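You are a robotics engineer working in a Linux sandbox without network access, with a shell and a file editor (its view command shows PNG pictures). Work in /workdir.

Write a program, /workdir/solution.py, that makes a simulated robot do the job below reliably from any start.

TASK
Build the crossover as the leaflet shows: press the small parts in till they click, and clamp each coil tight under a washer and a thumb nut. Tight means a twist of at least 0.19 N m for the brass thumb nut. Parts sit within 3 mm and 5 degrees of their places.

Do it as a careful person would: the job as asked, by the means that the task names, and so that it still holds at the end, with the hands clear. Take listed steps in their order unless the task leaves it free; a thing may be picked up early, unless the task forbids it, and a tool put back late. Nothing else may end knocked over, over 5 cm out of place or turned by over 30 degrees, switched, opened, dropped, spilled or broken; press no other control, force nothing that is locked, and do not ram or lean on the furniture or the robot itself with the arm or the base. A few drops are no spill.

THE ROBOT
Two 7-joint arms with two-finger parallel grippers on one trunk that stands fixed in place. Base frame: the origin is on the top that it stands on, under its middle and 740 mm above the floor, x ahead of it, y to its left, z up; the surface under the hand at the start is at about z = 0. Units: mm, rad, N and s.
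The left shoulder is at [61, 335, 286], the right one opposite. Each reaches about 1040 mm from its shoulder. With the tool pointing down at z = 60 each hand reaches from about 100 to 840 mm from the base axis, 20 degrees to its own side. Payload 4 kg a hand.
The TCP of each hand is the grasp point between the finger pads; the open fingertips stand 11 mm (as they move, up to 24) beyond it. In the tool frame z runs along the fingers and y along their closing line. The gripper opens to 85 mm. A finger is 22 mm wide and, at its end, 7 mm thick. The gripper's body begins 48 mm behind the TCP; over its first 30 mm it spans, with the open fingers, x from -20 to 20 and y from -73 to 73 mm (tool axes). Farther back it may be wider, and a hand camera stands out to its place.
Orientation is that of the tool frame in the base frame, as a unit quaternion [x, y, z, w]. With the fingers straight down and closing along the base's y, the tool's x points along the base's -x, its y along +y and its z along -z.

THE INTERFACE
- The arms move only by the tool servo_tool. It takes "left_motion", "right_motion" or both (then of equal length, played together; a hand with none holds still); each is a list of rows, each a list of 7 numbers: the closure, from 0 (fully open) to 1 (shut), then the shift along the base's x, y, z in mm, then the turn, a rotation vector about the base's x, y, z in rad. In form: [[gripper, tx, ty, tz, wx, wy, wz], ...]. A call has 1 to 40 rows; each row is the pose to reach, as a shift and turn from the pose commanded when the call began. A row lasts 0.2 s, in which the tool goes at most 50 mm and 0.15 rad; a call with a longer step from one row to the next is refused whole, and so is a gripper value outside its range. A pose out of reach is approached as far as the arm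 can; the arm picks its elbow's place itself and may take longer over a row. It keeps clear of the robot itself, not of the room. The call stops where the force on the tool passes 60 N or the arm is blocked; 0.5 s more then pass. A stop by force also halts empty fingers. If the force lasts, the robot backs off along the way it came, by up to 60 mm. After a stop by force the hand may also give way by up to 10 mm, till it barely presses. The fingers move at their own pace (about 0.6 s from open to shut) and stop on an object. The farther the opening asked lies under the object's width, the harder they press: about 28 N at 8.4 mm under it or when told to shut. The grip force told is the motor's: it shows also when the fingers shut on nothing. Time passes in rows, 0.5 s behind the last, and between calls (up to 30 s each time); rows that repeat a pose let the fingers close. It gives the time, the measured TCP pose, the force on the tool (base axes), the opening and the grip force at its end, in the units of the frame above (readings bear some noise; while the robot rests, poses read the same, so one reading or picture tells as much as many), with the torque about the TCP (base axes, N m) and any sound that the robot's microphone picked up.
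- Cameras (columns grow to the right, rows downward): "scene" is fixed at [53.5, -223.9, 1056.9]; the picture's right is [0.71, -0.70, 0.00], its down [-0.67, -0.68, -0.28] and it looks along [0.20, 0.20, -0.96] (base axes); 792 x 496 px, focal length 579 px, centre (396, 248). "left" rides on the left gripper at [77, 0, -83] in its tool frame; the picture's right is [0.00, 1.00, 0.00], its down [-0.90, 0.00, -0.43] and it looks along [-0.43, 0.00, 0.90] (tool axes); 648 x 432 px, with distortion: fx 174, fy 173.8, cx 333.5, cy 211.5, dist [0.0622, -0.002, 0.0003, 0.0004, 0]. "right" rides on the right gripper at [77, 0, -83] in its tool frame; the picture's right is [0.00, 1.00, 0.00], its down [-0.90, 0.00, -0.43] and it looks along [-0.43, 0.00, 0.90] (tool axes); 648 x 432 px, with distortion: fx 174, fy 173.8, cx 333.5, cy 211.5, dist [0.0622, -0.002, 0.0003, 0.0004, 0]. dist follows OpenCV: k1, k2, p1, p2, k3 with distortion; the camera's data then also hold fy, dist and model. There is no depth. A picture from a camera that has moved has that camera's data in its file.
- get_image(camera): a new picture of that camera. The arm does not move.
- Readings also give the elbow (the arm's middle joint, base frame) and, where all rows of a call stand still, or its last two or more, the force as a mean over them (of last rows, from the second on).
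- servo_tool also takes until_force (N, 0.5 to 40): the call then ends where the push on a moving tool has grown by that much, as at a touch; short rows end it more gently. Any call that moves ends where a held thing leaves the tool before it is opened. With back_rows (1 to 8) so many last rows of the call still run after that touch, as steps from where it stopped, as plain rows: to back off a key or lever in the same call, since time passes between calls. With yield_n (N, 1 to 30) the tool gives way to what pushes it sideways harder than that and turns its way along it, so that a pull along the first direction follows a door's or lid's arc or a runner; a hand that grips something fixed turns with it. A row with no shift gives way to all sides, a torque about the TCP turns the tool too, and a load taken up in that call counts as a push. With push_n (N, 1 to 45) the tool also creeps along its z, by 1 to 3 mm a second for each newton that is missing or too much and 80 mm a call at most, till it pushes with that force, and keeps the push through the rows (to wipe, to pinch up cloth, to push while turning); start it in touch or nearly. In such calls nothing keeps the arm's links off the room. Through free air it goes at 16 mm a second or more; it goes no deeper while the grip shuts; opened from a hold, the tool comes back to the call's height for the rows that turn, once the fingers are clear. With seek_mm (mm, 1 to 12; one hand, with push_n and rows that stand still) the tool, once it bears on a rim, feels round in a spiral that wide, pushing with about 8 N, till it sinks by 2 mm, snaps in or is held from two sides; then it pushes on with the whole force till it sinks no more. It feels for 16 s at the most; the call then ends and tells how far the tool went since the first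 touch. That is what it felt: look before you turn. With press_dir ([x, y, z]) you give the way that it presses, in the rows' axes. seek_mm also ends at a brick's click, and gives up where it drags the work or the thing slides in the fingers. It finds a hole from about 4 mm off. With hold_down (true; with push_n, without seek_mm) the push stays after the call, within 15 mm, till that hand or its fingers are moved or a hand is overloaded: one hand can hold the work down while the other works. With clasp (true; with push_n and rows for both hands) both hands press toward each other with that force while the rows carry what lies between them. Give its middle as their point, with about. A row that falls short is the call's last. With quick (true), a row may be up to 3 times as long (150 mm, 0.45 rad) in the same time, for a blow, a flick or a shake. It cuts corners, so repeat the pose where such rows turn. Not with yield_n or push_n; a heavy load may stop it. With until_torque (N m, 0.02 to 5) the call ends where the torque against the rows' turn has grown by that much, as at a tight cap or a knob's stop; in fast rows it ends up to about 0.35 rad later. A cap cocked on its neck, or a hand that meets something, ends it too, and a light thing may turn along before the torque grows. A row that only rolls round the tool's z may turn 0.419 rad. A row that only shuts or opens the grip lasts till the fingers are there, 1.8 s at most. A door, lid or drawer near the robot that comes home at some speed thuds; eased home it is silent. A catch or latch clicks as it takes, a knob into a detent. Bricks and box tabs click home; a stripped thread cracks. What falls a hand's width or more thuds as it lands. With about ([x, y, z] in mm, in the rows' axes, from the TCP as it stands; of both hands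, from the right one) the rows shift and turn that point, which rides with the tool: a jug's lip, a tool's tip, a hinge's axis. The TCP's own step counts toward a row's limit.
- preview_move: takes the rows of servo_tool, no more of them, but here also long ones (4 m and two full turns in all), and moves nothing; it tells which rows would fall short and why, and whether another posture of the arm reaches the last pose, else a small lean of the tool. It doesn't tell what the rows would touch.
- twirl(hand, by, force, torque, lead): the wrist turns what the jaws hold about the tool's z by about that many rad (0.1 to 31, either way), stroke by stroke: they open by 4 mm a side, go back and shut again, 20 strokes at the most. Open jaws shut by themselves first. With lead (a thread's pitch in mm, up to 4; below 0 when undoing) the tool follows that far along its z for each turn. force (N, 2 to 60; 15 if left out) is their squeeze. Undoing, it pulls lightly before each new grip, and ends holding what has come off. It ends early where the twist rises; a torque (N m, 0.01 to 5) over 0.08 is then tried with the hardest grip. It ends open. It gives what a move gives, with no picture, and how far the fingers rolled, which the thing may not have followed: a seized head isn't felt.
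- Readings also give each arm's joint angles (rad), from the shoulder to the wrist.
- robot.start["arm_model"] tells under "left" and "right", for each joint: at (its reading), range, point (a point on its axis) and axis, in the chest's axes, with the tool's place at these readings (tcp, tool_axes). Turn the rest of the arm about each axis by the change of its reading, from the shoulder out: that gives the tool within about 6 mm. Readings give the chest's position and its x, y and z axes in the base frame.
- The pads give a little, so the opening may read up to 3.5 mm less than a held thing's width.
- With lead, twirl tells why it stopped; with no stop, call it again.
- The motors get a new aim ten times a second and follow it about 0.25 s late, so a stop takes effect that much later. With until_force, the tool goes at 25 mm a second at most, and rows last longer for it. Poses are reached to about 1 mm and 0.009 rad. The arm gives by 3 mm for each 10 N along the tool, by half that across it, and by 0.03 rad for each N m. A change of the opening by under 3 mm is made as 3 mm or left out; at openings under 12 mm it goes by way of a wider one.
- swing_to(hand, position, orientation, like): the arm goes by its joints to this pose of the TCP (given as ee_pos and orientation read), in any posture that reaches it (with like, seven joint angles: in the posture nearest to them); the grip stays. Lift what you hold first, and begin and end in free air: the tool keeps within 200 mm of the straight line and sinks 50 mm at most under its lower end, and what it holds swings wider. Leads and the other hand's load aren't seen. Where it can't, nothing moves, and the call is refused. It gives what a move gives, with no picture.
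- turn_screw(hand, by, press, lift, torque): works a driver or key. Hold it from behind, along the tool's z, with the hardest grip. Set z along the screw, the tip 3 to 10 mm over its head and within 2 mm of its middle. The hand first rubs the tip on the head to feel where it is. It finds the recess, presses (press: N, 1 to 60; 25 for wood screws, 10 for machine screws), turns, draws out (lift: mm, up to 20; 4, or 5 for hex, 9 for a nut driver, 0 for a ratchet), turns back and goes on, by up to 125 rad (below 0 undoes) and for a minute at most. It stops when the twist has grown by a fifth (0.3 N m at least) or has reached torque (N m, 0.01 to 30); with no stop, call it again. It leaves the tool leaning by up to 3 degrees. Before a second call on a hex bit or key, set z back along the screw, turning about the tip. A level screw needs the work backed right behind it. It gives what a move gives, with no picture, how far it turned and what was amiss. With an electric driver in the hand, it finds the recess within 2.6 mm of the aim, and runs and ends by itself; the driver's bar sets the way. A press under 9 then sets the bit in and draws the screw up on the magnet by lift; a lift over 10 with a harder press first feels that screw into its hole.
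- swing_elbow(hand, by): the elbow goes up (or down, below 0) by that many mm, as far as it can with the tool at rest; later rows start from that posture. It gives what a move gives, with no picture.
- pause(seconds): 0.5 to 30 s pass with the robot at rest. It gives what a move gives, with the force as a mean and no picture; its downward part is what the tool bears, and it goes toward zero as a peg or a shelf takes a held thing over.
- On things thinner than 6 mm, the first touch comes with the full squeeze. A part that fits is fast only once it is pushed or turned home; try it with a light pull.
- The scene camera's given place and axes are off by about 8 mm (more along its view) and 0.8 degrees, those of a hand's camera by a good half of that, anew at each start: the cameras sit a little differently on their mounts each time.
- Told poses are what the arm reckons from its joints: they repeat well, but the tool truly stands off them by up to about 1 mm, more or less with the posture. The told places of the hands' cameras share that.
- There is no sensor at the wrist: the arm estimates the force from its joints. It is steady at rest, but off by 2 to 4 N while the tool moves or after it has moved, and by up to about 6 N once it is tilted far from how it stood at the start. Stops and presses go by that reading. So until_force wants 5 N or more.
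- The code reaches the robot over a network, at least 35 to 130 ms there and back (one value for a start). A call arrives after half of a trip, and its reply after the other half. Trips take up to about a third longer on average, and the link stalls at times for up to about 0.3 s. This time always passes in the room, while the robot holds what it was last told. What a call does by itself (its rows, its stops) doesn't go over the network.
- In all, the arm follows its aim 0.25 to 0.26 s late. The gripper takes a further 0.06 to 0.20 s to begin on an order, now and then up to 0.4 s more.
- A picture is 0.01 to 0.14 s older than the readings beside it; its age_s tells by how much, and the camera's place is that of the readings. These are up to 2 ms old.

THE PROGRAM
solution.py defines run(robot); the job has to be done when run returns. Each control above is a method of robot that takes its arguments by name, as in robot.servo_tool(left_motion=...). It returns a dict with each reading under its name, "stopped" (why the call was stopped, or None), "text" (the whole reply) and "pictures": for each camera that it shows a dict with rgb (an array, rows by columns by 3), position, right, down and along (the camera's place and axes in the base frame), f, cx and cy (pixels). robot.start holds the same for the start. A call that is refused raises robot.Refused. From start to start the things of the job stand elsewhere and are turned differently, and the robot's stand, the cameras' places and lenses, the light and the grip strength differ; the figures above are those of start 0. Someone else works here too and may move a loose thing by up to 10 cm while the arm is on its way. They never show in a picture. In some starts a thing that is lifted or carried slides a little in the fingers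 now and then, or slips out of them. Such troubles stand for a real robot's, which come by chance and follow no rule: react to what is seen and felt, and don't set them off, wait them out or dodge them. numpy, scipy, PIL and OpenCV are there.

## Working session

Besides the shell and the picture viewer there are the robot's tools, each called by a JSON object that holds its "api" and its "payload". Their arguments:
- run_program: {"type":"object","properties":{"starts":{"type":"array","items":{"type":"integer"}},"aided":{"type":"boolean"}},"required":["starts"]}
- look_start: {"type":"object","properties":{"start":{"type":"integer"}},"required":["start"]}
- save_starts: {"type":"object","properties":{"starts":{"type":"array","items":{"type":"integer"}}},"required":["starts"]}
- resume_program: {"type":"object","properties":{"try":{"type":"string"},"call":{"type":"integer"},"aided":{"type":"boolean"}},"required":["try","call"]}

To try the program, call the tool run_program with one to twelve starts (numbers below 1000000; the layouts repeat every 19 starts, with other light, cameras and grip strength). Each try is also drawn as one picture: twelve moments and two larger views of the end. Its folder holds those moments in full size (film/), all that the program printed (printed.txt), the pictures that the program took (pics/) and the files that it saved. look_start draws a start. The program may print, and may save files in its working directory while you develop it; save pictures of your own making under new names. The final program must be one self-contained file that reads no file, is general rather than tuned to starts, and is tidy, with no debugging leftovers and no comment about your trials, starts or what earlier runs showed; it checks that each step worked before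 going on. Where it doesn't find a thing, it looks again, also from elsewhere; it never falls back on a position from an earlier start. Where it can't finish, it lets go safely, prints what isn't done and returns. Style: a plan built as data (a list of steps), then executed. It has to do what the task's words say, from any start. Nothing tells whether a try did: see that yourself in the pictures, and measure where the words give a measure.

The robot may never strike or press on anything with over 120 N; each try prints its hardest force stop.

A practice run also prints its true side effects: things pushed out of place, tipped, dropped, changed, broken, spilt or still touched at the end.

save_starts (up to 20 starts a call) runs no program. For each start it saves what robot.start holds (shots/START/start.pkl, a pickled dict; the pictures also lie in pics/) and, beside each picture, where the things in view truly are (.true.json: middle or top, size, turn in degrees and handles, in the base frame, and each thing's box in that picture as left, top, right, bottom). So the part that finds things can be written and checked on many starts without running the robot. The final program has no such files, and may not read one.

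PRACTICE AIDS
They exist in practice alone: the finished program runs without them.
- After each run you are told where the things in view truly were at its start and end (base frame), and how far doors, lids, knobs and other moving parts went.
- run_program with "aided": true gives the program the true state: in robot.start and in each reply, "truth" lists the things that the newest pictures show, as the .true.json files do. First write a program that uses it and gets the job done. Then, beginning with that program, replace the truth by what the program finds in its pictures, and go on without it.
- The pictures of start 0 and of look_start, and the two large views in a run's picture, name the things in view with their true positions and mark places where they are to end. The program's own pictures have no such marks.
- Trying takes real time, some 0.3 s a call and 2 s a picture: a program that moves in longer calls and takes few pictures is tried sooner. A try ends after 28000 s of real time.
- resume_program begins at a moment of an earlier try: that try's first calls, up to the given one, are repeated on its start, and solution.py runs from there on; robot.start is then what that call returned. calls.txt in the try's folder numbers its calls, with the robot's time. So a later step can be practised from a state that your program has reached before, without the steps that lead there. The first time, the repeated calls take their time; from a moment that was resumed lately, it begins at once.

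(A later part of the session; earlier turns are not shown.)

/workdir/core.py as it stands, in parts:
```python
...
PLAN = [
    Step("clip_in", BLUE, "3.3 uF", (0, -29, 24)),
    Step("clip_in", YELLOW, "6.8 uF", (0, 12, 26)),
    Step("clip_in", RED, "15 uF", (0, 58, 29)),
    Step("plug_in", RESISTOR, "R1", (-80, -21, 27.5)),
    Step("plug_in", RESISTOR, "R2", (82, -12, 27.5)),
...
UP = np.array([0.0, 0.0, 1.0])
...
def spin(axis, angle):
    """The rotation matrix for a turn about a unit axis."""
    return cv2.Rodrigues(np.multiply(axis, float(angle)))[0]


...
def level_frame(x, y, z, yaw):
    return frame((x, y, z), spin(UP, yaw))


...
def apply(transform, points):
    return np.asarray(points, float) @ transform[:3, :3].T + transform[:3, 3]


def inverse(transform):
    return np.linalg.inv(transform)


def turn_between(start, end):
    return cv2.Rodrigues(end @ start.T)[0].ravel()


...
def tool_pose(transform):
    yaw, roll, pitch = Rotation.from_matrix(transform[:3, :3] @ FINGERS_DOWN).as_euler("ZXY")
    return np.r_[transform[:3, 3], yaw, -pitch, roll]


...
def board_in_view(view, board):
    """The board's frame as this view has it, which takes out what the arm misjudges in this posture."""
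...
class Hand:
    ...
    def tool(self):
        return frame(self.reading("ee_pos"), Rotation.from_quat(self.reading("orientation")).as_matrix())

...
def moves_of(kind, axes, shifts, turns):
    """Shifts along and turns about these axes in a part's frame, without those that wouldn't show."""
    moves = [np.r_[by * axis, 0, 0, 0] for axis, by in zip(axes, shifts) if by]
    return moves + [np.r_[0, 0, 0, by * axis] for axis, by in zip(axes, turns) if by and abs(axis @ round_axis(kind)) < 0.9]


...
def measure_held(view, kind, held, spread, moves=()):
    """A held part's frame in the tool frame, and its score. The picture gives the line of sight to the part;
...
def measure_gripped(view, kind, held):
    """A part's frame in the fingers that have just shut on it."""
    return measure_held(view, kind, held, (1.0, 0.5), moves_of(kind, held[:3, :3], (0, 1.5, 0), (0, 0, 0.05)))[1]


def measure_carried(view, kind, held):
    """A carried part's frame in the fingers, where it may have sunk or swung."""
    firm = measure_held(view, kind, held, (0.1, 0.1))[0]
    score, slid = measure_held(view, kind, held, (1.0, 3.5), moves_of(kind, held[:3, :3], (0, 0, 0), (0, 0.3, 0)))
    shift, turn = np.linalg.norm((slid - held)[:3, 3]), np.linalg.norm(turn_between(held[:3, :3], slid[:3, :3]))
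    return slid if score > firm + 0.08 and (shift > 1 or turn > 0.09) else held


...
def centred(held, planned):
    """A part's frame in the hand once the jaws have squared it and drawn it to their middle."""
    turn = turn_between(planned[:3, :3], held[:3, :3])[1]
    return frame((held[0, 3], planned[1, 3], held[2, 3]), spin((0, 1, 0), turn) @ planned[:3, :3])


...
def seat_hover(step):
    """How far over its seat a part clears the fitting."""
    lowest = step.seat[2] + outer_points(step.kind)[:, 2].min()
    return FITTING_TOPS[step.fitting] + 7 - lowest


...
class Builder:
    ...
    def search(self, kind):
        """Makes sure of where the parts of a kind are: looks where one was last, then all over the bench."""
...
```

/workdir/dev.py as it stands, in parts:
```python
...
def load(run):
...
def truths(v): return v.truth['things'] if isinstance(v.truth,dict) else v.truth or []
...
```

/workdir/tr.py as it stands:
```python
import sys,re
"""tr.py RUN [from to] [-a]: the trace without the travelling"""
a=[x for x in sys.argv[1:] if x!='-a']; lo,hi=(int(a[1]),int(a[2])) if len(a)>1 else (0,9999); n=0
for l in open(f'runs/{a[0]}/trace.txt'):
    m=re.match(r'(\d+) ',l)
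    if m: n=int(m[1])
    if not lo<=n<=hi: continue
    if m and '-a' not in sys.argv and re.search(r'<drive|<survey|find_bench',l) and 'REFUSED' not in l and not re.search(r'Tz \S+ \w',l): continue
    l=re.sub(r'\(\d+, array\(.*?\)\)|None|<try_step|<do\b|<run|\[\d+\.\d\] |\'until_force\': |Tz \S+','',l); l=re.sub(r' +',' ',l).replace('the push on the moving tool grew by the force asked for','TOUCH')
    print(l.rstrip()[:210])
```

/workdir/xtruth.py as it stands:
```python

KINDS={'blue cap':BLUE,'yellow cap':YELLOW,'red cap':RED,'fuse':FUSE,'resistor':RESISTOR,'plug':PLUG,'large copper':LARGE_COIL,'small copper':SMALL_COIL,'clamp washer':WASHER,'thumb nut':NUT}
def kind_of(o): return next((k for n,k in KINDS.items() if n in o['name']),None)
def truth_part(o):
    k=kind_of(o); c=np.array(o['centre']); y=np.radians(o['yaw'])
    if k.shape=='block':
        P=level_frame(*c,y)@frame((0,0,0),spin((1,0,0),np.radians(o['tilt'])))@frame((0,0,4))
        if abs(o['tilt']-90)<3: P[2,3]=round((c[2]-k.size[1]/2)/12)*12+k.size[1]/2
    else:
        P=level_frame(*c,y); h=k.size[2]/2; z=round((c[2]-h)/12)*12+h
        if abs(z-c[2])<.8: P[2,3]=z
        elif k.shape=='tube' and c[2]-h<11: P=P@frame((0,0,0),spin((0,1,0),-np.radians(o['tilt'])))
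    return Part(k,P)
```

```bash
cd /workdir && sed -i "s/.replace('the push on the moving tool grew by the force asked for','TOUCH')/; l=re.sub(r'stopped in row (\\\\d+) \\\\(\\\\w+ hand\\\\): the force on the tool changed.*?(snap|click|thud|\$)',r'TOUCH \\\\2',l)/" tr.py && python3 tr.py 024_start24 236 345 | cut -c1-250; grep -h -o "stopped in row.*" runs/024_start24/trace.txt | head -1
```

```text
236 426.7 l swing<drive<carry<lay_down -> [ 221.5 -102.2 97.2 -0.12 -0. -0. ] j7 2.1 w 0.0 F [-0.4, -0.8, 1.6] stopped (left hand): the held thing left the tool; the commanded pose is now the measured one {'sto
TROUBLE the terminal plug slipped out of the fingers
237 427.4 l go<rise<recover -> [ 221.6 -102.2 97.1 -0.12 -0. -0. ] j7 2.1 w 0.0 F [-0.5, -0.9, 1.7]
242 444.2 r set_opening<look_over<search_near<search -> [178.9 -48.6 139.5 2.24 -0.1 -0. ] j7 -2.2 w 85.3 F [-1.0, -0.8, -0.4]
 UPDATE 2 2.8s ['terminal plug']
 pick right at [ 223. -103. 8.] yaw/tilt [-0.06 -0.92] w 27 rank 3.9 rest
 UPDATE 1 0.9s []
251 469.2 r go<pick -> [ 234.2 -104.2 53.2 -0.07 -0.92 0. ] j7 2.8 w 40.8 F [-3.4, -0.8, 2.0]
252 471.1 r feel_to<pick {10} -> [ 234.5 -103.8 24.3 -0.07 -0.92 0. ] j7 2.8 w 40.8 F [-2.9, -0.4, 1.1]
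253 472.3 r set_opening<grips<pick -> [ 234.5 -103.8 24.2 -0.07 -0.92 0. ] j7 2.8 w 26.9 F [-2.9, -0.3, 1.2]
 GRIPPED terminal plug [-0.2 0.1 -0.3] [-0. -0. 5.] true[ 0.2 -0.4 -0.6] tilt 90
255 473.6 r go<rise<pick -> [ 234.1 -103.2 60.3 -0.07 -0.92 0. ] j7 2.7 w 26.9 F [-2.6, -0.1, 0.2]
 BOARD [0.3 0.4 0.4] [-13. 0. -1.]
 CARRIED terminal plug [0. 0. 0.] [0. 0. 0.] true[ 0.4 0.5 -0. ] tilt 1
261 487.7 r go<over_seat<plug_in -> [343.4 100.8 54.3 3.14 0.65 0.01] j7 -0.6 w 26.9 F [-1.8, 0.1, 2.0]
262 489.6 r feel_to<lower<feel_in {10} -> [342.8 100.9 48.7 3.14 0.65 0.01] j7 -0.6 w 26.9 F [-1.9, -0.4, 1.6] TOUCH
263 491.3 r feel_to<lower<feel_in {10} -> [343. 100.8 48.3 -3.14 0.66 0.01] j7 -0.6 w 26.9 F [-2.8, -1.9, 2.0] TOUCH
264 493.6 r feel_to<plug_in {20} -> [343. 100.9 41.6 -3.14 0.65 0.01] j7 -0.6 w 26.9 F [-2.3, -2.7, 14.1] snap
265 495.0 r set_opening<let_go<press_home<plug_in -> [342.9 100.9 41.4 -3.14 0.65 0.01] j7 -0.6 w 35.7 F [-1.0, 0.7, 2.2]
266 496.4 r go<rise -> [342.9 101.7 77.3 -3.14 0.64 0.01] j7 -0.6 w 36.0 F [-2.3, 0.0, 1.0]
 BOARD [-0.1 -0.4 0.1] [ 1. -1. 1.]
 SEATED terminal plug True true[-0.2 -0.4 -0.1] tilt 0
-- 7 terminal plug t=496 view 56 call 267
 pick left at [ 299. -374. 8.] yaw/tilt [-2.34 0.3 ] w 27 rank 4.7 rest [ 220. -340.]
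 UPDATE 1 1.3s []
277 517.0 l go<pick -> [ 303.8 -371.6 56.1 -2.3 0.3 -0. ] j7 -1.9 w 41.5 F [0.1, 0.5, 2.0]
278 518.9 l feel_to<pick {10} -> [ 303.7 -371.5 27.8 -2.3 0.3 -0. ] j7 -1.9 w 41.5 F [0.1, -0.7, 0.5]
279 520.1 l set_opening<grips<pick -> [ 303.5 -371.1 27.8 -2.3 0.3 -0. ] j7 -1.9 w 26.9 F [-0.4, -0.4, -0.1]
 GRIPPED terminal plug [-0.4 0. -0. ] [0. 0. 0.] true[-1.1 0.9 -0. ] tilt 90
281 522.3 l go<rise<pick -> [ 303.4 -371.1 63.7 -2.3 0.3 -0. ] j7 -1.9 w 26.9 F [0.0, 0.3, 0.9]
285 529.0 l feel_to<lay_down {8} -> [ 222.4 -336.3 27.5 -2.1 0.3 -0. ] j7 -2.1 w 26.9 F [1.2, -0.3, 2.4]
286 529.9 l set_opening<let_go<lay_down -> [ 222.6 -335.5 26.9 -2.1 0.3 -0. ] j7 -2.1 w 36.0 F [1.5, -0.4, 1.6]
287 531.1 l go<rise<lay_down -> [ 222.4 -335.7 62.7 -2.1 0.3 -0. ] j7 -2.1 w 36.0 F [0.2, -0.6, 0.4]
 pick right at [ 220. -340. 8.] yaw/tilt [-2.09 -1.04] w 27 rank 3.8 rest
 UPDATE 1 1.8s []
295 552.9 r go<pick -> [ 212.9 -353.4 50.5 -2.15 -1.04 -0. ] j7 -2.8 w 40.8 F [-4.2, -0.1, -1.2]
296 554.9 r feel_to<pick {10} -> [ 212.7 -353.5 22.9 -2.15 -1.04 -0. ] j7 -2.7 w 40.8 F [-2.1, -0.7, -1.5]
297 556.1 r set_opening<grips<pick -> [ 212.7 -353.5 22.9 -2.15 -1.04 -0. ] j7 -2.7 w 27.2 F [-2.2, -0.9, -1.4]
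 GRIPPED terminal plug [-0.2 0.3 -0.2] [ 0. 0. -10.] true[ 0.6 -0.2 -0.1] tilt 90
299 557.3 r go<rise<pick -> [ 212.8 -353.1 59.1 -2.15 -1.04 -0. ] j7 -2.8 w 27.2 F [-1.8, 0.8, -2.3]
 BOARD [-0.1 -0.4 -0.2] [-0. -0. -1.]
 CARRIED terminal plug [-0.3 0. -0.3] [ 0. 287. 0.] true[-0.5 -0.6 0.3] tilt 1
305 572.7 r go<over_seat<plug_in -> [342.4 20.5 51.5 3.13 0.82 0. ] j7 -0.5 w 27.2 F [-1.6, 0.3, 1.9]
306 574.4 r feel_to<lower<feel_in {10} -> [341.5 20.5 46.7 3.13 0.82 0.01] j7 -0.5 w 27.2 F [-1.8, -0.9, 2.2] TOUCH
307 575.7 r feel_to<lower<feel_in {10} -> [341.6 20.2 46.9 3.12 0.81 0. ] j7 -0.5 w 27.2 F [-2.7, -0.3, 2.3] TOUCH
308 583.0 r feel_in<plug_in {'push_n': 9, 'seek_mm': 4} -> [335.4 20.5 41.2 3.13 0.78 0.01] j7 -0.5 w 26.9 F [-1.1, 0.1, 2.7] stopped in row 2 (right hand): it sank and bears again, or is held from two sides; t
309 584.6 r feel_to<lower<feel_in {10} -> [335.8 20.8 41.5 3.13 0.78 0. ] j7 -0.5 w 26.9 F [-2.3, -0.5, 3.6] TOUCH
310 586.6 r feel_to<plug_in {20} -> [336. 20.8 41.5 3.13 0.78 0.01] j7 -0.5 w 26.9 F [-3.0, -0.9, 1.8] TOUCH
311 587.6 r set_opening<let_go<press_home<plug_in -> [336. 20.8 41.4 3.13 0.78 0.01] j7 -0.5 w 36.0 F [-2.8, -0.6, 2.3]
312 588.7 r go<rise<press_home<plug_in -> [336.5 20.7 73.6 3.13 0.78 0. ] j7 -0.5 w 36.0 F [-1.4, -0.7, 0.7]
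313 590.7 r go<press_home<plug_in -> [316.7 20.5 86.7 3.13 0.01 -0. ] j7 -0.8 w 0.0 F [-1.4, 0.1, -1.8]
314 591.4 r go<press_home<plug_in -> [316.8 21.1 73.3 3.13 0.01 -0. ] j7 -0.8 w 0.0 F [0.3, -0.1, 0.8]
315 595.4 r feel_to<press_home<plug_in {24} -> [317.3 20.9 48.4 3.13 0.01 -0. ] j7 -0.8 w 0.0 F [-0.4, 0.7, 0.0]
316 596.7 r feel_to<press_home<plug_in {36} -> [317.4 20.7 44.8 3.13 0.01 -0. ] j7 -0.8 w 0.0 F [-1.6, -0.7, 5.2]
317 597.7 r go<press_home<plug_in -> [317.1 20.8 86.7 3.13 0.01 -0. ] j7 -0.8 w 0.0 F [0.1, -0.1, -0.6]
318 599.8 r go<press_home<plug_in -> [336.6 20.3 78.1 3.13 0.78 -0. ] j7 -0.5 w 36.0 F [-3.1, -0.4, 1.6]
319 602.1 r feel_to<press_home<plug_in {10} -> [336.1 20.9 41.2 3.13 0.78 -0. ] j7 -0.5 w 36.0 F [-4.1, -1.0, 3.6]
320 603.1 r set_opening<grips<press_home<plug_in -> [336.4 20.9 41.2 3.13 0.79 0.01] j7 -0.5 w 25.8 F [-2.5, -1.0, 2.1]
TROUBLE the terminal plug doesn't click in
321 604.3 r go<rise<recover -> [337.2 20.9 74.9 3.13 0.78 0.01] j7 -0.5 w 25.8 F [-2.5, 0.6, -3.2]
323 606.9 r swing<drive<carry<lay_down<recover -> [344.9 -16.7 137.9 -3.14 0.6 0. ] j7 -0.5 w 0.0 F [-2.7, -1.7, 1.4] stopped (right hand): the held thing left the tool; the commanded pose is now the measured o
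TROUBLE the terminal plug slipped out of the fingers
324 607.6 r go<rise<recover -> [344. -16.5 136.8 -3.14 0.6 0. ] j7 -0.5 w 0.0 F [-2.0, -0.3, 1.4]
325 608.4 r go<rise<recover -> [345.2 -16.7 137.9 -3.14 0.6 0. ] j7 -0.5 w 0.0 F [-1.7, 0.9, 1.8]
327 612.7 r set_opening<look_over<search_near<search -> [259.7 -16.9 139.5 -3.14 -0.1 -0. ] j7 -1.2 w 84.7 F [-0.4, 0.3, 0.2]
 UPDATE 2 7.1s ['?terminal plug']
stopped in row 17 (right hand): the force on the tool changed by as much as was asked; the commanded pose now lies on the row's line, as far along as the tool got snap {'stopped in row 17 (right hand)': "the force on the tool changed by as much as was asked; the commanded pose now lies on the row's line, as far along as the tool got"}
```

```bash
cd /workdir && python3 tr.py 024_start20 66 215 | grep -v -E "recover|lay_down|UPDATE|BOARD|rise|<pick" | cut -c1-200 | head -60
```

```text
 GRIPPED blue capacitor [-0.4 0.2 -0.1] [-0. 0. -2.] true[-0.7 -0.2 0.1] tilt 1
 CARRIED blue capacitor [-0. 0. 0.] [ -0. 154. -0.] true[-0.9 -0.2 -1. ] tilt 1
74 159.0 r go<over_seat<clip_in -> [360.7 15. 59.5 1.56 0.15 0. ] j7 -2.2 w 16.1 F [1.1, 0.8, -0.6]
75 161.0 r feel_to<lower<clip_in {10} -> [360.8 15.4 49.5 1.56 0.15 0. ] j7 -2.2 w 16.1 F [0.4, 0.5, 6.5]
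76 162.6 r set_opening<let_go<press_home<clip_in -> [360.8 15.3 49.3 1.56 0.15 0. ] j7 -2.2 w 25.5 F [2.1, 1.9, -0.9]
78 165.2 r go<press_home<clip_in -> [361.1 19. 79.1 1.57 0. -0.01] j7 -2.4 w 0.0 F [0.9, -2.0, -1.4]
79 166.2 r go<press_home<clip_in -> [360.1 19.5 66.2 1.57 0. -0. ] j7 -2.4 w 0.0 F [1.5, 0.5, -0.3]
80 170.7 r feel_to<press_home<clip_in {24} -> [361. 19.9 54.9 1.57 0. -0. ] j7 -2.4 w 0.0 F [0.8, 0.4, 2.1] TOUCH snap {'stopped in row 17 (right hand)': "the force on the tool changed by as much as w
 SEATED blue capacitor True true[-0.7 -0.3 -0.8] tilt 6
-- 1 yellow capacitor t=172 view 28 call 82
 pick right at [ 395. -314. 22.] yaw/tilt [-3.09 0. ] w 20 rank 4.8 rest
 GRIPPED yellow capacitor [-0.1 0.4 -0. ] [ 0. 0. 23.] true[ 0.6 -0.4 0. ] tilt 0
 CARRIED yellow capacitor [0. 0. 0.] [0. 0. 0.] true[ 0.4 -0.1 -0.1] tilt 0
97 200.9 r go<over_seat<clip_in -> [401.9 19.3 63.2 -1.56 -0. -0. ] j7 0.8 w 20.0 F [0.5, 0.5, 0.2]
98 202.8 r feel_to<lower<clip_in {10} -> [402. 19.2 50.1 -1.56 -0. -0. ] j7 0.8 w 20.0 F [1.0, -1.3, 1.6]
99 204.2 r set_opening<let_go<press_home<clip_in -> [401.9 18.9 48.7 -1.55 -0. -0. ] j7 0.8 w 28.4 F [2.0, 0.7, 0.7]
101 207.2 r go<press_home<clip_in -> [401.6 19. 83.9 -1.56 -0. -0. ] j7 0.8 w 0.0 F [0.8, 1.0, -1.5]
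102 208.2 r go<press_home<clip_in -> [401.4 18.7 70.3 -1.56 0. -0. ] j7 0.8 w 0.0 F [1.5, 0.0, -0.6]
103 212.6 r feel_to<press_home<clip_in {24} -> [401.8 19.3 59.6 -1.56 0. -0. ] j7 0.8 w 0.0 F [-1.5, 0.4, 3.2] TOUCH snap {'stopped in row 17 (right hand)': "the force on the tool changed by as much a
 SEATED yellow capacitor True true[ 0.8 0.3 -0.8] tilt 8
-- 2 red capacitor t=215 view 32 call 106
 pick left at [ 305. -364. 13.] yaw/tilt [-0.92 0.3 ] w 26 rank 4.3 rest [ 220. -340.]
 GRIPPED red capacitor [-0.5 0.2 -0. ] [-0. -0. 30.] true[-0.5 -0. 0.3] tilt 26
TROUBLE swing_to was refused: it found no way there; nothing moved
121 swing_to REFUSED swing_to was refused: it found no way there; nothing moved
 pick left at [ 220. -340. 13.] yaw/tilt [-3.14 0. ] w 26 rank 5.0 rest
 GRIPPED red capacitor [1.2 0.4 0.2] [ 0. -0. 5.] true[-1.8 -0.5 -0.2] tilt 28
 CARRIED red capacitor [ 0. -0. -2.] [ -0. 210. -0.] true[-2.4 0.1 1.7] tilt 29
144 290.5 l go<over_seat<clip_in -> [448.7 16.9 65.3 1.57 0.21 -0. ] j7 0.7 w 25.5 F [0.7, 1.3, -1.2]
145 292.5 l feel_to<lower<clip_in {10} -> [448.5 16.5 58.7 1.57 0.21 -0. ] j7 0.7 w 25.5 F [0.4, 1.1, -0.1] TOUCH
146 294.0 l feel_to<lower<clip_in {10} -> [448.4 16.7 58.7 1.57 0.21 -0. ] j7 0.7 w 25.5 F [1.0, 0.9, -0.7] TOUCH
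147 295.7 l go<clip_in -> [447.8 16.6 63.3 1.58 0.21 -0. ] j7 0.7 w 25.5 F [0.2, 0.2, -0.8]
148 297.5 l go<clip_in -> [450. 15.8 65.2 1.57 0.22 -0. ] j7 0.7 w 25.5 F [0.2, -0.7, -0.8]
149 298.4 l go<clip_in -> [449.1 15.6 64. 1.57 0.21 -0. ] j7 0.7 w 25.5 F [-0.6, 0.2, -1.3]
150 300.5 l feel_to<lower<clip_in {10} -> [448.2 15.2 58.2 1.57 0.22 -0. ] j7 0.7 w 25.5 F [0.5, -0.1, 0.0] TOUCH
151 302.1 l feel_to<lower<clip_in {10} -> [448.2 15.2 58.2 1.58 0.22 -0. ] j7 0.7 w 25.5 F [0.4, 0.2, -0.1] TOUCH
152 303.1 l go<clip_in -> [449.2 19.7 64.6 1.57 0.21 -0. ] j7 0.7 w 25.5 F [0.4, 0.6, -0.1]
153 305.2 l feel_to<lower<clip_in {10} -> [448.7 18.4 58.6 1.57 0.22 -0. ] j7 0.7 w 25.5 F [-2.4, -0.8, -0.7] TOUCH
154 306.8 l feel_to<lower<clip_in {10} -> [448.6 18.5 58.7 1.57 0.22 -0. ] j7 0.7 w 25.5 F [-1.3, -0.2, -0.5] TOUCH
TROUBLE the red capacitor doesn't lie down in its clip
 pick left at [180. 20. 13.] yaw/tilt [-3.14 0. ] w 26 rank 5.0 rest
 GRIPPED red capacitor [0.4 0.1 0.1] [ 0. 0. -11.] true[-1.1 -0.3 -0.1] tilt 26
 CARRIED red capacitor [-0. 0. -2.2] [ -0. 219. 0.] true[-1. 0.3 1.7] tilt 26
176 347.4 l go<over_seat<clip_in -> [449.2 16.5 64. 1.56 0.22 -0. ] j7 0.7 w 25.5 F [-0.5, 0.4, -0.2]
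177 349.5 l feel_to<lower<clip_in {10} -> [448.7 15.5 58. 1.56 0.23 -0. ] j7 0.7 w 25.5 F [1.0, 0.8, -0.2] TOUCH
178 351.1 l feel_to<lower<clip_in {10} -> [448.6 15.6 58. 1.56 0.22 -0. ] j7 0.7 w 25.5 F [0.5, 1.5, 0.7] TOUCH
179 352.1 l go<clip_in -> [447.8 16. 62.6 1.56 0.22 -0. ] j7 0.7 w 25.5 F [-1.3, 0.1, -4.4]
180 353.3 l go<clip_in -> [449.3 14.9 65.7 1.56 0.21 -0.01] j7 0.7 w 25.5 F [1.1, 0.2, -0.7]
181 354.3 l go<clip_in -> [447.9 14.9 62.3 1.56 0.23 0. ] j7 0.7 w 25.5 F [0.3, -0.1, -0.4]
182 356.7 l feel_to<lower<clip_in {10} -> [447.9 13.5 56.1 1.56 0.22 0. ] j7 0.7 w 25.5 F [-0.2, 0.1, -2.3] TOUCH
183 358.6 l feel_to<lower<clip_in {10} -> [449.1 13.6 55. 1.56 0.21 -0. ] j7 0.7 w 25.5 F [-0.9, -1.6, -0.7] TOUCH
184 359.6 l go<clip_in -> [447.9 14.4 62.7 1.56 0.21 -0. ] j7 0.7 w 25.5 F [-1.7, -6.7, -4.2]
185 360.6 l go<clip_in -> [447.8 14.7 64.6 1.56 0.21 -0. ] j7 0.7 w 25.5 F [0.0, -10.9, -5.4]
186 361.6 l go<clip_in -> [447.8 14.5 64.7 1.56 0.22 -0. ] j7 0.7 w 25.5 F [-0.6, -15.2, -2.8]
187 363.4 l feel_to<lower<clip_in {10} -> [447.7 13.8 62.4 1.56 0.23 -0. ] j7 0.7 w 25.5 F [-1.0, 0.0, -0.1] TOUCH
188 365.1 l feel_to<lower<clip_in {10} -> [447.7 13.9 62.1 1.56 0.22 -0.01] j7 0.7 w 25.5 F [-0.9, 0.8, 0.4] TOUCH
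TROUBLE the red capacitor doesn't lie down in its clip
 pick left at [220. -20. 13.] yaw/tilt [-3.14 0. ] w 26 rank 5.0 rest
 GRIPPED red capacitor [ 0.4 -0. 0.1] [ 0. 0. -9.] true[-0.6 -0.6 -0.1] tilt 25
 CARRIED red capacitor [ 0.2 -0. 1.5] [-0. 4. -0.] true[-0.8 0.8 -2. ] tilt 25
```

```bash
cd /workdir && cat > t23.py <<'E'
from dev import *
def events(pre):
    """(run, hover view, grip view, seat view) triples"""
    for r in sorted(glob.glob(f'runs/{pre}_*/log.pkl')):
        r=r.split('/')[1]; L,vs=load(r)
        for i,v in enumerate(vs):
            if v.caller=='over_seat': yield r,vs[i-2],vs[i-1],v
def true_board(v):
    o=[o for o in truths(v) if o['name']=='crossover board']
    return o and level_frame(*o[0]['centre'][:2],0,np.radians(o[0]['yaw']))
def true_centre(v,k,near):
    o=min([o for o in truths(v) if kind_of(o)==k],key=lambda o:np.linalg.norm(o['centre']-near)); return np.array(o['centre'])
if __name__=='__main__':
    E=[]
    for r,h,g,s in events(sys.argv[1]):
        for v in (h,g,s): v.rgb=v.rgb.astype(np.uint8)
        E.append((r,h,g,s))
    print(len(E),[o for o in truths(E[0][3]) if 'board' in o['name'] or 'blue' in o['name']])
    pickle.dump(E,open(f'v/ev{sys.argv[1]}.pkl','wb'))
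E
python3 t23.py 024; ls -la v/ev024.pkl
```

```text
104 [{'name': 'blue capacitor', 'centre': [360.0, 21.0, 42.0], 'size': [30.0, 16.0, 16.0], 'yaw': -90.0, 'tilt': 1, 'foot_top_z': [34.0, 51.0]}, {'name': 'crossover board', 'centre': [390.0, 20.0, 27.0], 'size': [250.0, 170.0, 53.0], 'yaw': -90.0, 'tilt': 0, 'foot_top_z': [0.0, 53.0]}]
-rw-r--r-- 1 agent agent 263770651 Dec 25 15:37 v/ev024.pkl
```

```bash
cd /workdir && cat > t24.py <<'E'
from t23 import *
E=pickle.load(open('v/ev024.pkl','rb')); R={}
for r,h,g,s in E:
    for v in (h,g,s): v.rgb=v.rgb.astype(np.float32)
    k=KIND[s.part]; st=PLAN[s.step]; tb=true_board(s)
    o=[o for o in truths(s) if o['name']=='crossover board']
    if not o or o[0]['tilt']>0 or o[0]['centre'][2]>27.5: continue
    b=board_in_view(s,s.board); seat=apply(b,st.seat); tseat=apply(tb,st.seat)
    part=[p for n,p,f in g.parts if n==k.name]; part=min(part,key=lambda p:np.linalg.norm(p[:3,3]-g.tool[:3,3]))
    hov=centred(inverse(g.tool)@part,s.held); hov[:3,:3]=s.held[:3,:3]
    grip=measure_gripped(g,k,hov); at=measure_held(s,k,grip,(1,.5),moves_of(k,grip[:3,:3],(0,1.5,0),(0,0,0)))[1]
    yaw=tool_pose(s.tool)[3]; Q=spin(UP,yaw)  # x: toward the camera's opposite side
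    row=[]
    for H in (hov,grip,at):
        c=apply(s.tool@H,[0,0,-4 if k.pitch else 0]); e=((true_centre(s,k,c)-tseat)-(c-seat))@Q; row+=[*e]
    c=apply(s.tool@grip,[0,0,-4 if k.pitch else 0]); row+=[*((true_centre(s,k,c)-tseat)-(c-apply(s.board,st.seat)))@Q][:2]
    R.setdefault(k.name,[]).append(row)
    if len(sys.argv)>1: print(r[4:],s.hand[0],k.name[:8].ljust(8),np.array(row).round(1))
    for v in (h,g,s): v.rgb=v.rgb.astype(np.uint8); v.__dict__.pop('colours',0)
np.set_printoptions(precision=1)
print('hover | grip | at seat | grip without board refit')
for k,v in R.items(): v=np.array(v); print(f'{k:17}{len(v):3} mean',v.mean(0),'\n'+' '*20,'std ',v.std(0))
np.set_printoptions(precision=2); v=np.vstack(list(R.values())); print(np.sqrt((v**2).mean(0)))
E
python3 t24.py
```

```text
hover | grip | at seat | grip without board refit
blue capacitor     9 mean [ 0.1 -0.   0.5 -0.2 -0.1  0.4  0.6  0.1  0.6 -0.2 -0.1] 
                     std  [0.3 0.4 0.8 0.6 0.4 0.7 0.7 0.5 0.7 0.5 0.5]
yellow capacitor   9 mean [ 0.5 -0.   0.2  0.7 -0.   0.2  0.8 -0.   0.3  0.7  0. ] 
                     std  [0.6 0.4 0.6 0.5 0.4 0.6 0.4 0.4 0.6 0.5 0.3]
red capacitor     11 mean [ 0.1 -0.1 -0.1  0.6 -0.1 -0.   0.9 -0.2  0.1  0.5 -0.1] 
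                     std  [0.6 0.3 0.8 0.7 0.3 0.7 0.7 0.6 0.7 0.7 0.3]
resistor          17 mean [ 0.5 -0.1  0.8  0.4 -0.1  0.5  0.4 -0.   0.4  0.3  0. ] 
                     std  [0.9 0.4 0.6 0.9 0.4 0.5 1.  0.9 0.5 0.9 0.7]
fuse               7 mean [ 0.2 -0.1  0.1  0.4 -0.1  0.2  0.3 -0.   0.2  0.4 -0.1] 
                     std  [0.8 0.3 0.7 0.6 0.3 0.7 0.6 0.4 0.7 0.5 0.4]
terminal plug     14 mean [-0.1 -0.2  0.2 -0.1 -0.2  0.2  0.1 -0.1  0.3 -0.2 -0.2] 
                     std  [1.4 1.2 1.  1.4 1.2 1.1 1.5 1.1 0.9 0.5 0.6]
large coil         3 mean [-0.4 -0.   0.7 -0.4 -0.1  0.7 -0.3 -0.1  0.7 -0.2 -0.1] 
                     std  [0.5 0.2 0.4 0.4 0.2 0.4 0.4 0.2 0.4 0.4 0.1]
small coil         3 mean [-0.4  0.4  0.8 -0.5  0.3  0.8 -0.4  0.3  0.8 -0.3  0.4] 
                     std  [0.6 0.2 0.3 0.3 0.2 0.3 0.5 0.2 0.3 0.3 0.4]
washer             6 mean [-0.2  0.   0.2 -0.1  0.1  0.2 -0.3 -0.1  0.1  0.2  0.1] 
                     std  [0.4 0.2 0.7 0.5 0.2 0.7 0.7 0.3 0.7 0.5 0.3]
thumb nut         16 mean [ 0.2  0.2  1.5 -0.2  0.2  1.4 -0.4  0.2  1.4  0.   0.3] 
                     std  [0.7 0.4 0.7 0.5 0.4 0.7 0.4 0.4 0.7 0.6 0.2]
[0.86 0.59 1.04 0.88 0.59 0.98 1.01 0.7  0.95 0.7  0.49]
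```

```bash
cd /workdir && python3 t24.py a | head -96 | grep -E "red cap|resistor|terminal" | cut -c1-100
```

```text
start19 r red capa [ 0.2 -0.   0.3  0.6 -0.1  0.4  1.2 -0.2  0.5  0.7  0.3]
start19 l resistor [ 0.7 -0.1  1.6  0.6 -0.2  1.   0.5 -0.1  0.9 -0.   0.1]
start19 l resistor [ 0.9 -0.9  1.   0.9 -1.   0.6  0.8 -0.5  0.5  0.3 -0.9]
start19 r resistor [-0.6  0.1  0.2 -0.5  0.1  0.5 -1.7  0.6 -0.9 -0.6  0.1]
start19 r terminal [ 1.5  1.7 -0.7  1.5  1.6 -0.9  1.8  1.5 -0.6  0.1  0.5]
start19 r terminal [ 1.6  1.  -1.1  1.6  1.  -1.1  2.   1.  -0.7  0.2 -0.4]
start19 r terminal [ 2.2  1.2 -2.1  2.2  1.1 -2.2  2.1  1.1 -2.3  0.1 -0.7]
start20 l red capa [ 0.8 -0.3 -1.2  1.8 -0.3 -1.   2.2 -1.1 -1.   2.  -0.3]
start20 l red capa [-0.2 -0.2 -1.   0.2 -0.2 -0.9  0.8 -1.  -0.8 -0.2 -0.1]
start21 l red capa [ 0.2  0.2  1.1 -0.1  0.2  1.   0.6 -0.2  1.2 -0.3 -0. ]
start21 r resistor [ 0.2 -0.3 -0.1  0.2 -0.3 -0.3  0.5 -0.3  0.   0.4 -0.5]
start21 l resistor [ 1.7  0.1 -0.4  1.7  0.2 -0.7  2.8  2.2  0.3  1.6 -0. ]
start21 l terminal [-0.5 -0.5  1.2 -0.5 -0.5  1.2 -0.5 -0.3  1.3 -0.7 -0.5]
start21 l terminal [-0.3 -0.6 -0.6 -0.3 -0.7 -0.9  1.2 -0.7  0.5  0.2 -0.5]
start22 l red capa [-0.1  0.1 -0.3  0.6  0.2 -0.2  0.6  1.3 -0.2 -0.2  0.1]
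start22 l resistor [ 0.9  0.1  0.3  1.   0.1  0.7  1.   0.4  0.8 -0.2  1.2]
start22 l resistor [ 0.1 -0.1  0.9  0.1 -0.1  0.4  0.  -1.7  0.3 -0.4  0.9]
start22 l terminal [-0.   0.5  1.  -0.   0.6  1.1  0.1  0.6  1.2 -1.2  1. ]
start24 r red capa [-0.2 -0.8  0.3  0.2 -0.8  0.4  0.6 -0.7  0.5  0.4 -0.7]
start24 l resistor [ 0.7 -0.1  0.3  0.7 -0.1  0.3  0.7 -0.4  0.4  0.5  0.1]
start24 l resistor [ 0.1  0.1  0.7  0.1  0.1  0.1  0.   0.1  0.  -0.1 -0.2]
start24 r terminal [-0.7 -0.4  0.3 -0.7 -0.4 -0.  -0.5 -0.4  0.3 -0.5 -0. ]
start24 r terminal [-0.2 -0.8  0.5 -0.2 -0.9  0.2  0.  -0.3  0.3 -0.3 -1.3]
start26 r red capa [-1.5  0.3  1.1 -0.7  0.4  1.2 -0.5  0.3  1.3 -0.1  0.4]
start26 l resistor [-0.2 -0.1  1.1 -0.3 -0.1  0.7 -0.3 -0.2  0.7 -0.2 -0.1]
start26 l resistor [-0.1 -0.   1.8 -0.2 -0.   0.8 -0.2  0.2  0.8  0.2  0. ]
start26 l terminal [-0.3 -0.2 -0.4 -0.2 -0.1  0.3  0.1 -0.1  0.6  0.3 -0.3]
start26 l terminal [ 0.   0.3  0.4  0.   0.4  0.5  0.1  0.4  0.6  0.1 -0.3]
start28 r red capa [ 0.6  0.  -0.7  1.5 -0.1 -0.5  1.3 -0.1 -0.6  1.5 -0.2]
start28 r red capa [ 0.4 -0.1 -0.8  1.4  0.1 -0.5  2.1  0.3 -0.4  1.   0.1]
start28 r resistor [ 0.1  0.1  0.5  0.1  0.1  0.6 -0.1  0.3  0.3  0.2  0.4]
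start28 r resistor [ 1.3 -0.7  0.7  1.3 -0.7  0.9  0.7 -0.6 -0.1  1.  -1.2]
start28 l resistor [-0.5 -0.6  1.4 -0.5 -0.7  0.8 -0.4 -2.   0.9  0.2 -1.1]
start28 r terminal [0.9 0.3 0.7 1.  0.3 0.8 0.9 0.3 0.7 0.1 0.4]
start28 r terminal [-3.4 -3.7  1.1 -3.4 -3.7  1.5 -3.8 -3.4  0.8  0.2 -1.1]
start29 r red capa [ 0.9 -0.5  0.3  0.8 -0.5  0.3  0.5 -0.6  0.2  0.6 -0.5]
start29 r resistor [0.6 0.7 1.2 0.6 0.7 0.5 0.6 0.6 0.5 0.1 0.6]
start29 l resistor [-0.9  0.4  1.3 -0.9  0.4  1.2 -0.8  0.4  1.3 -1.1  1.4]
start29 l terminal [-1.4 -0.4  1.3 -1.4 -0.4  1.2 -1.3 -0.4  1.3 -1.3  0.5]
start29 l terminal [-1.2 -0.6  1.2 -1.2 -0.6  0.8 -1.2 -0.5  0.8 -0.6 -0.1]
start30 r red capa [ 0.2 -0.1 -0.1  0.1 -0.  -0.1  0.8  0.2 -0.   0.2 -0.4]
start30 r resistor [ 2.7  0.4  0.8  2.7  0.3  1.   2.   0.4  0.2  2.8 -0.2]Exception ignored on flushing sys.stdout:
BrokenPipeError: [Errno 32] Broken pipe
```

```bash
cd /workdir && cat > t25.py <<'E'
from t23 import *
import re
E=pickle.load(open('v/ev024.pkl','rb'))
for r,h,g,s in E:
    k=KIND[s.part]; st=PLAN[s.step]; tb=true_board(s)
    if k.shape!=sys.argv[1]: continue
    o=[o for o in truths(s) if o['name']=='crossover board']
    if not o or o[0]['tilt']>0 or o[0]['centre'][2]>27.5: continue
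    s.rgb=s.rgb.astype(np.float32); b=board_in_view(s,s.board); seat=apply(b,st.seat); tseat=apply(tb,st.seat); H=measure_carried(s,k,s.held)
    Q=spin(UP,tool_pose(s.tool)[3]); c=apply(s.tool@H,[0,0,-4 if k.pitch else 0]); e=((true_centre(s,k,c)-tseat)-(c-seat))@Q
    pitch=turn_between(s.held[:3,:3],H[:3,:3])[1]
    T=open(f'runs/{r}/trace.txt').read().split('\n'); i=next(i for i,l in enumerate(T) if re.match(r'(\d+) ',l) and int(l.split()[0])>s.call); out=[]; z0=None
    for l in T[i:]:
        if 'TROUBLE' in l or 'SEATED' in l: out.append(l.strip()[:8]+l.strip()[-12:]*('TROU' in l)); break
        m=re.match(r'\d+ \S+ \S+ \w (\S+) .*-> \[(.*?)\]',l)
        if not m: continue
        p=np.array(m[2].split(),float)[:3]
        if m[1].startswith('go<over_seat'): p0=p-UP*(seat_hover(st)-3)
        elif m[1].startswith('feel'):
            d=(p-p0)@Q; f=re.search(r"force': (\d+)",l); out.append(('P' if 'press_home' in m[1] else '')+(f[1] if f else 'SEEK')+('' if 'press_home' in m[1] else f':{d[2]:.1f}')+(f'({d[0]:.1f},{d[1]:.1f})' if not f or 'snap' in l and 'press' not in m[1] else '')+'*'*('snap' in l))
        elif 'snap' in l: out.append('late*')
    print(r[9:],s.call,k.name[:8].ljust(8),e.round(1),f'{pitch:.2f} t{tool_pose(s.tool)[4]:.2f}',*out)
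    s.rgb=0; s.__dict__.pop('colours',0)
E
python3 t25.py block; python3 t25.py tube;  python3 t25.py disc
```

```text
19 176 resistor [ 0.6 -0.1  0.4] 0.00 t0.65 10:6.3 20:2.6 P24* SEATED r
19 218 resistor [-0.6 -1.   1.6] -0.32 t0.65 10:5.3 20:5.2 P24 P36 P10 TROUBLE n't click in
19 290 resistor [-0.5  0.1 -1.3] 0.03 t0.65 10:7.0 10:6.4 20:1.5(-0.2,0.5)* SEATED r
19 357 terminal [ 1.5  1.7 -1. ] 0.00 t0.65 10:9.6 10:9.5 SEEK:7.2(-2.2,0.2) 10:8.4 10:8.7 TROUBLE d its way in
19 390 terminal [ 2.4  1.  -1.2] 0.18 t0.65 10:9.2 10:9.1 SEEK:6.7(-5.9,-0.1) 10:8.4 10:8.6 TROUBLE d its way in
19 428 terminal [ 2.6  1.2 -2.8] 0.14 t0.65 10:10.1 10:10.2 SEEK:3.2(6.1,-1.9) 10:3.1 20:2.9 P24 P36 P10 TROUBLE n't click in
21 161 resistor [ 0.2 -0.3 -0.3] 0.00 t0.65 10:7.5 10:7.7 SEEK:3.5(-0.5,-0.5) 10:2.8 20:0.8 P24* SEATED r
21 211 resistor [1.7 0.1 0.6] -0.02 t0.65 10:5.2 20:-0.2(-1.5,0.6)* SEATED r
21 274 terminal [-0.5 -0.5  1.2] 0.00 t0.65 10:6.6 10:6.5 SEEK:3.7(-0.4,-0.1) 10:-0.5(0.4,-0.3)* SEATED t
21 321 terminal [ 0.2 -0.6 -0. ] 0.17 t0.64 10:8.0 10:8.0 SEEK:7.3(-1.8,-0.3) 10:5.1 20:4.8 P24* SEATED t
22 179 resistor [0.9 0.1 0.7] 0.00 t0.65 10:6.7 10:4.7 20:0.7(-0.5,0.7)* SEATED r
22 222 resistor [ 0.1 -0.1  0.3] 0.00 t0.65 10:3.9 20:1.6 P24* SEATED r
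22 318 terminal [-0.   0.5  1.1] 0.00 t0.65 10:4.2 20:-1.2(-0.5,-0.2)* SEATED t
24 146 resistor [ 0.7 -0.1  0.4] 0.00 t0.65 10:6.7 10:6.7 SEEK:3.4(-2.5,-1.3) 10:2.6 20:0.7 P24* SEATED r
24 188 resistor [0.1 0.1 0.1] 0.00 t0.65 10:6.1 20:-0.1(0.0,-0.2)* SEATED r
24 260 terminal [-0.7 -0.4 -0. ] 0.00 t0.65 10:6.4 10:6.0 20:-0.7(0.4,-0.1)* SEATED t
24 304 terminal [ 0.8 -0.8 -0.4] 0.29 t0.53 10:7.2 10:7.4 SEEK:1.7(7.0,0.1) 10:2.0 20:2.0 P24 P36 P10 TROUBLE n't click in
26 144 resistor [-0.3 -0.1  0.6] 0.00 t0.65 10:6.7 20:1.0(0.1,0.1)* SEATED r
26 215 resistor [-0.7 -0.   1.2] -0.12 t0.65 10:7.0 10:7.0 SEEK:2.8(2.6,0.2) 10:2.8 20:1.2 P24* SEATED r
26 292 terminal [ 0.4 -0.2  0.1] 0.15 t0.65 10:8.9 10:5.8 20:5.0 P24* SEATED t
26 339 terminal [0.  0.3 0.5] 0.00 t0.65 10:5.9 20:-0.9(0.0,0.5)* SEATED t
28 227 resistor [ 0.4  0.1 -0.7] 0.08 t0.65 10:8.5 10:8.1 SEEK:4.6(-2.4,0.2) 10:5.4 20:5.8 P24* SEATED r
28 274 resistor [ 1.  -0.7  0.7] -0.10 t0.65 10:5.8 10:5.3 20:5.3 P24 P36 P10 TROUBLE n't click in
28 332 resistor [-0.9 -0.6  0.6] -0.09 t0.65 10:6.3 10:6.1 SEEK:6.3(2.5,-0.3) 10:5.8 20:-0.7(1.8,0.3)* SEATED r
28 399 terminal [ 1.3  0.3 -0.3] 0.10 t0.65 10:8.8 10:8.7 SEEK:6.7(-2.7,-0.8) 10:8.0 10:7.7 TROUBLE d its way in
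28 429 terminal [-3.4 -3.7  1.4] 0.00 t0.65 10:6.4 10:6.3 SEEK:1.8(2.2,3.6) 10:2.7 20:2.6 P24 P36 P10 TROUBLE n't click in
29 189 resistor [0.6 0.7 0.5] 0.00 t0.66 10:6.8 10:6.6 SEEK:3.6(-0.9,-1.3) 10:4.1 20:1.4 P24* SEATED r
29 240 resistor [-0.9  0.4  1.2] 0.00 t0.65 10:6.8 20:1.5 P24* SEATED r
29 295 terminal [-1.4 -0.4  1.1] 0.00 t0.65 10:6.0 20:-1.3(0.5,-0.2)* SEATED t
29 332 terminal [-0.6 -0.6 -0.5] 0.15 t0.64 10:8.4 10:7.6 SEEK:5.7(-0.5,0.0) 10:5.4 20:5.5 P24* SEATED t
30 159 resistor [ 1.2  0.4 -2.9] -0.40 t0.65 10:11.3 10:11.5 SEEK:8.6(4.9,0.1) 10:9.0 10:9.4 TROUBLE d its way in
19 74 blue cap [-0.4 -0.7  0.8] 0.09 t-0.00 10:4.4 P24* SEATED b
19 117 yellow c [ 1.2 -0.  -0.1] 0.00 t0.00 10:3.3 P24* SEATED y
19 143 red capa [ 0.7 -0.  -0.9] 0.16 t-0.00 10:12.4 10:12.4 10:12.5 10:12.6 10:5.8 P24* SEATED r
19 314 fuse     [0.6 0.3 0.1] 0.00 t0.00 10:4.2 P24* SEATED f
20 73 blue cap [ 0.1  0.2 -0. ] 0.15 t0.00 10:5.0 P24* SEATED b
20 96 yellow c [ 0.4 -0.2 -0.3] 0.00 t-0.00 10:2.9 P24* SEATED y
20 143 red capa [ 2.1 -0.3 -3. ] 0.21 t0.01 10:12.4 10:12.4 10:11.9 10:11.9 10:12.3 10:12.4 TROUBLE  in its clip
20 175 red capa [ 0.2 -0.2 -3.1] 0.22 t0.00 10:13.0 10:13.0 10:11.1 10:10.0 10:17.4 10:17.1 TROUBLE  in its clip
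21 73 blue cap [-0.5  0.4  0.5] 0.11 t0.00 10:5.8 P24* SEATED b
21 96 yellow c [-0.3  0.7  0.9] 0.00 t-0.00 10:2.7 P24* SEATED y
21 135 red capa [-0.   0.2  2.1] 0.00 t0.00 10:6.2 P24* SEATED r
21 245 fuse     [ 0.8 -0.6 -0.1] 0.00 t-0.00 10:4.6 P24* SEATED f
22 75 blue cap [ 0.  -0.3  0.3] 0.00 t0.00 10:4.8 P24* SEATED b
22 101 yellow c [ 0.7 -0.8  0. ] 0.00 t-0.00 10:3.8 P24* SEATED y
22 139 red capa [ 0.6  0.1 -0.2] 0.00 t-0.00 10:6.0 P24* SEATED r
22 268 fuse     [ 0.5  0.5 -0.2] 0.00 t0.00 10:4.1 P24* SEATED f
24 76 blue cap [0.2 0.1 0.7] 0.09 t-0.00 10:4.3 P24* SEATED b
24 99 yellow c [0.4 0.  0.3] 0.00 t-0.01 10:3.5 P24* SEATED y
24 121 red capa [ 0.3 -0.8  1.5] 0.02 t-0.00 10:6.7 P24* SEATED r
24 210 fuse     [ 0.1 -0.1  1. ] 0.00 t0.00 10:3.9 P24* SEATED f
26 74 blue cap [-1.   0.1  1. ] 0.15 t0.00 10:3.7 P24* SEATED b
26 97 yellow c [0.1 0.2 1.1] 0.00 t0.00 10:3.3 P24* SEATED y
26 119 red capa [-0.7  0.3  1.2] 0.00 t-0.00 10:6.2 P24* SEATED r
26 246 fuse     [-0.8 -0.4  1.3] 0.00 t0.00 10:3.7 P24* SEATED f
28 76 blue cap [ 0.8 -0.5 -0.7] 0.00 t-0.00 10:6.1 P24* SEATED b
28 99 yellow c [ 1.5 -0.  -0.8] 0.00 t-0.01 10:3.8 P24* SEATED y
28 121 red capa [ 1.6  0.  -2.7] 0.18 t-0.00 10:12.8 10:12.8 10:13.1 10:13.1 10:12.7 10:12.5 TROUBLE  in its clip
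28 151 red capa [ 1.5 -0.1 -1.4] 0.17 t0.00 10:12.6 10:12.6 10:12.6 10:12.6 10:6.6 P24* SEATED r
28 358 fuse     [ 1.2  0.1 -1.1] 0.00 t-0.01 10:5.0 P24* SEATED f
29 88 blue cap [-1.1 -0.1  1.8] 0.00 t-0.00 10:8.4 10:8.5 10:8.3 10:8.2 10:4.8 P24* SEATED b
29 119 yellow c [0.9 0.3 0.8] 0.00 t-0.00 10:3.6 P24* SEATED y
29 141 red capa [ 0.7 -0.5 -0.3] 0.13 t0.00 10:13.5 10:13.5 10:13.7 10:13.6 10:6.1 P24* SEATED r
29 268 fuse     [ 0.2 -0.2  0.2] 0.00 t-0.00 10:4.4 P24* SEATED f
30 72 blue cap [-0.2  0.6  1. ] 0.13 t0.00 10:4.1 P24* SEATED b
30 95 yellow c [ 1.3 -0.3  0.2] 0.00 t-0.00 10:3.3 P24* SEATED y
30 121 red capa [ 0.1 -0.1  1. ] 0.01 t0.00 10:6.9 P24* SEATED r
21 347 large co [-0.1 -0.2  0.4] 0.00 t-0.00 10:-0.5 SEATED l
21 371 small co [0.  0.3 1.1] 0.00 t0.00 10:-0.4 SEATED s
21 393 washer   [ 0.3 -0.2 -1. ] 0.00 t0.00 10:0.2 SEATED w
21 427 washer   [ 0.5 -0.1 -0. ] 0.00 t-0.00 10:0.8 SEATED w
21 448 thumb nu [-0.2 -0.2  1. ] 0.00 t-0.00 10:5.3 TROUBLE t come tight
21 506 thumb nu [-0.5  0.2  0.1] 0.00 t-0.00 10:10.7 10:11.0 SEEK:11.0(3.7,-3.3) 10:11.4 10:11.5 TROUBLE d its way in
21 539 thumb nu [-0.3 -0.4  0.6] 0.00 t-0.00 10:9.7 10:9.8 SEEK:10.0(2.4,-4.0) 10:10.0 10:10.0 TROUBLE d its way in
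21 568 thumb nu [-0.1  0.1  1.6] 0.00 t-0.01 10:10.2 10:10.2 SEEK:10.0(6.1,-0.5) 10:10.1 10:10.1 TROUBLE d its way in
21 664 thumb nu [-0.6 -0.4  0.9] 0.00 t-0.00 10:11.0 10:10.8 SEEK:11.4(4.8,-2.3) 10:11.4 10:11.5 TROUBLE d its way in
21 753 thumb nu [-0.6  0.5  1. ] 0.00 t0.00 10:11.3 10:11.5 SEEK:11.5(4.3,-0.8) 10:11.6 10:11.1 TROUBLE d its way in
21 842 thumb nu [-0.3  0.8  1.2] 0.00 t0.01 10:11.0 10:11.0 SEEK:11.4(0.4,2.1) 10:11.6 10:11.6 TROUBLE d its way in
21 932 thumb nu [-0.5  0.6  1.4] 0.09 t-0.00 10:10.9 10:10.9 SEEK:12.7(-0.6,-8.3) 10:12.8 10:12.8 TROUBLE d its way in
21 1022 thumb nu [0.3 0.6 2.8] 0.00 t-0.00 10:11.0 10:11.0 SEEK:10.6(4.9,-0.1) 10:10.6 10:10.7 TROUBLE d its way in
21 1112 thumb nu [0.6 0.9 0.7] 0.09 t-0.00 10:11.4 10:11.7 SEEK:13.5(0.1,-8.7) 10:13.6 10:13.7 TROUBLE d its way in
21 1204 thumb nu [0.4 0.  0.6] 0.09 t-0.00 10:11.2 10:11.1 SEEK:10.9(-4.9,-1.2) 10:11.1 10:11.1 TROUBLE d its way in
21 1295 thumb nu [0.8 0.  0.8] 0.11 t-0.00 10:10.1 10:10.1 SEEK:13.2(3.7,-9.2) 10:13.3 10:13.2 TROUBLE d its way in
26 369 large co [-0.9  0.2  0.5] 0.00 t-0.00 10:-0.6 SEATED l
26 388 small co [-0.9  0.2  0.4] 0.00 t-0.01 10:-0.8 SEATED s
26 427 washer   [-0.2  0.2  0.7] 0.00 t-0.00 10:-0.8 SEATED w
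26 461 washer   [-0.8  0.2 -0.6] 0.05 t0.01 10:0.0 SEATED w
26 482 thumb nu [-1.   0.6  0.9] 0.00 t0.00 10:5.5 SEATED t
26 516 thumb nu [-0.1  0.2  1. ] 0.00 t-0.00 10:5.6 SEATED t
29 362 large co [-0.4 -0.1  1.3] 0.00 t0.00 10:-0.4 SEATED l
29 381 small co [-0.6  0.6  0.9] 0.00 t0.00 10:-0.5 SEATED s
29 400 washer   [-0.9  0.   0.9] 0.00 t0.00 10:-0.9 SEATED w
29 438 washer   [ 0.1  0.  -0.4] 0.00 t-0.01 10:-0.0 SEATED w
29 460 thumb nu [-0.9 -0.2  0.8] 0.00 t-0.00 10:5.0 SEATED t
29 494 thumb nu [-0.2  0.   1.6] 0.00 t0.00 10:4.5 SEATED t
```

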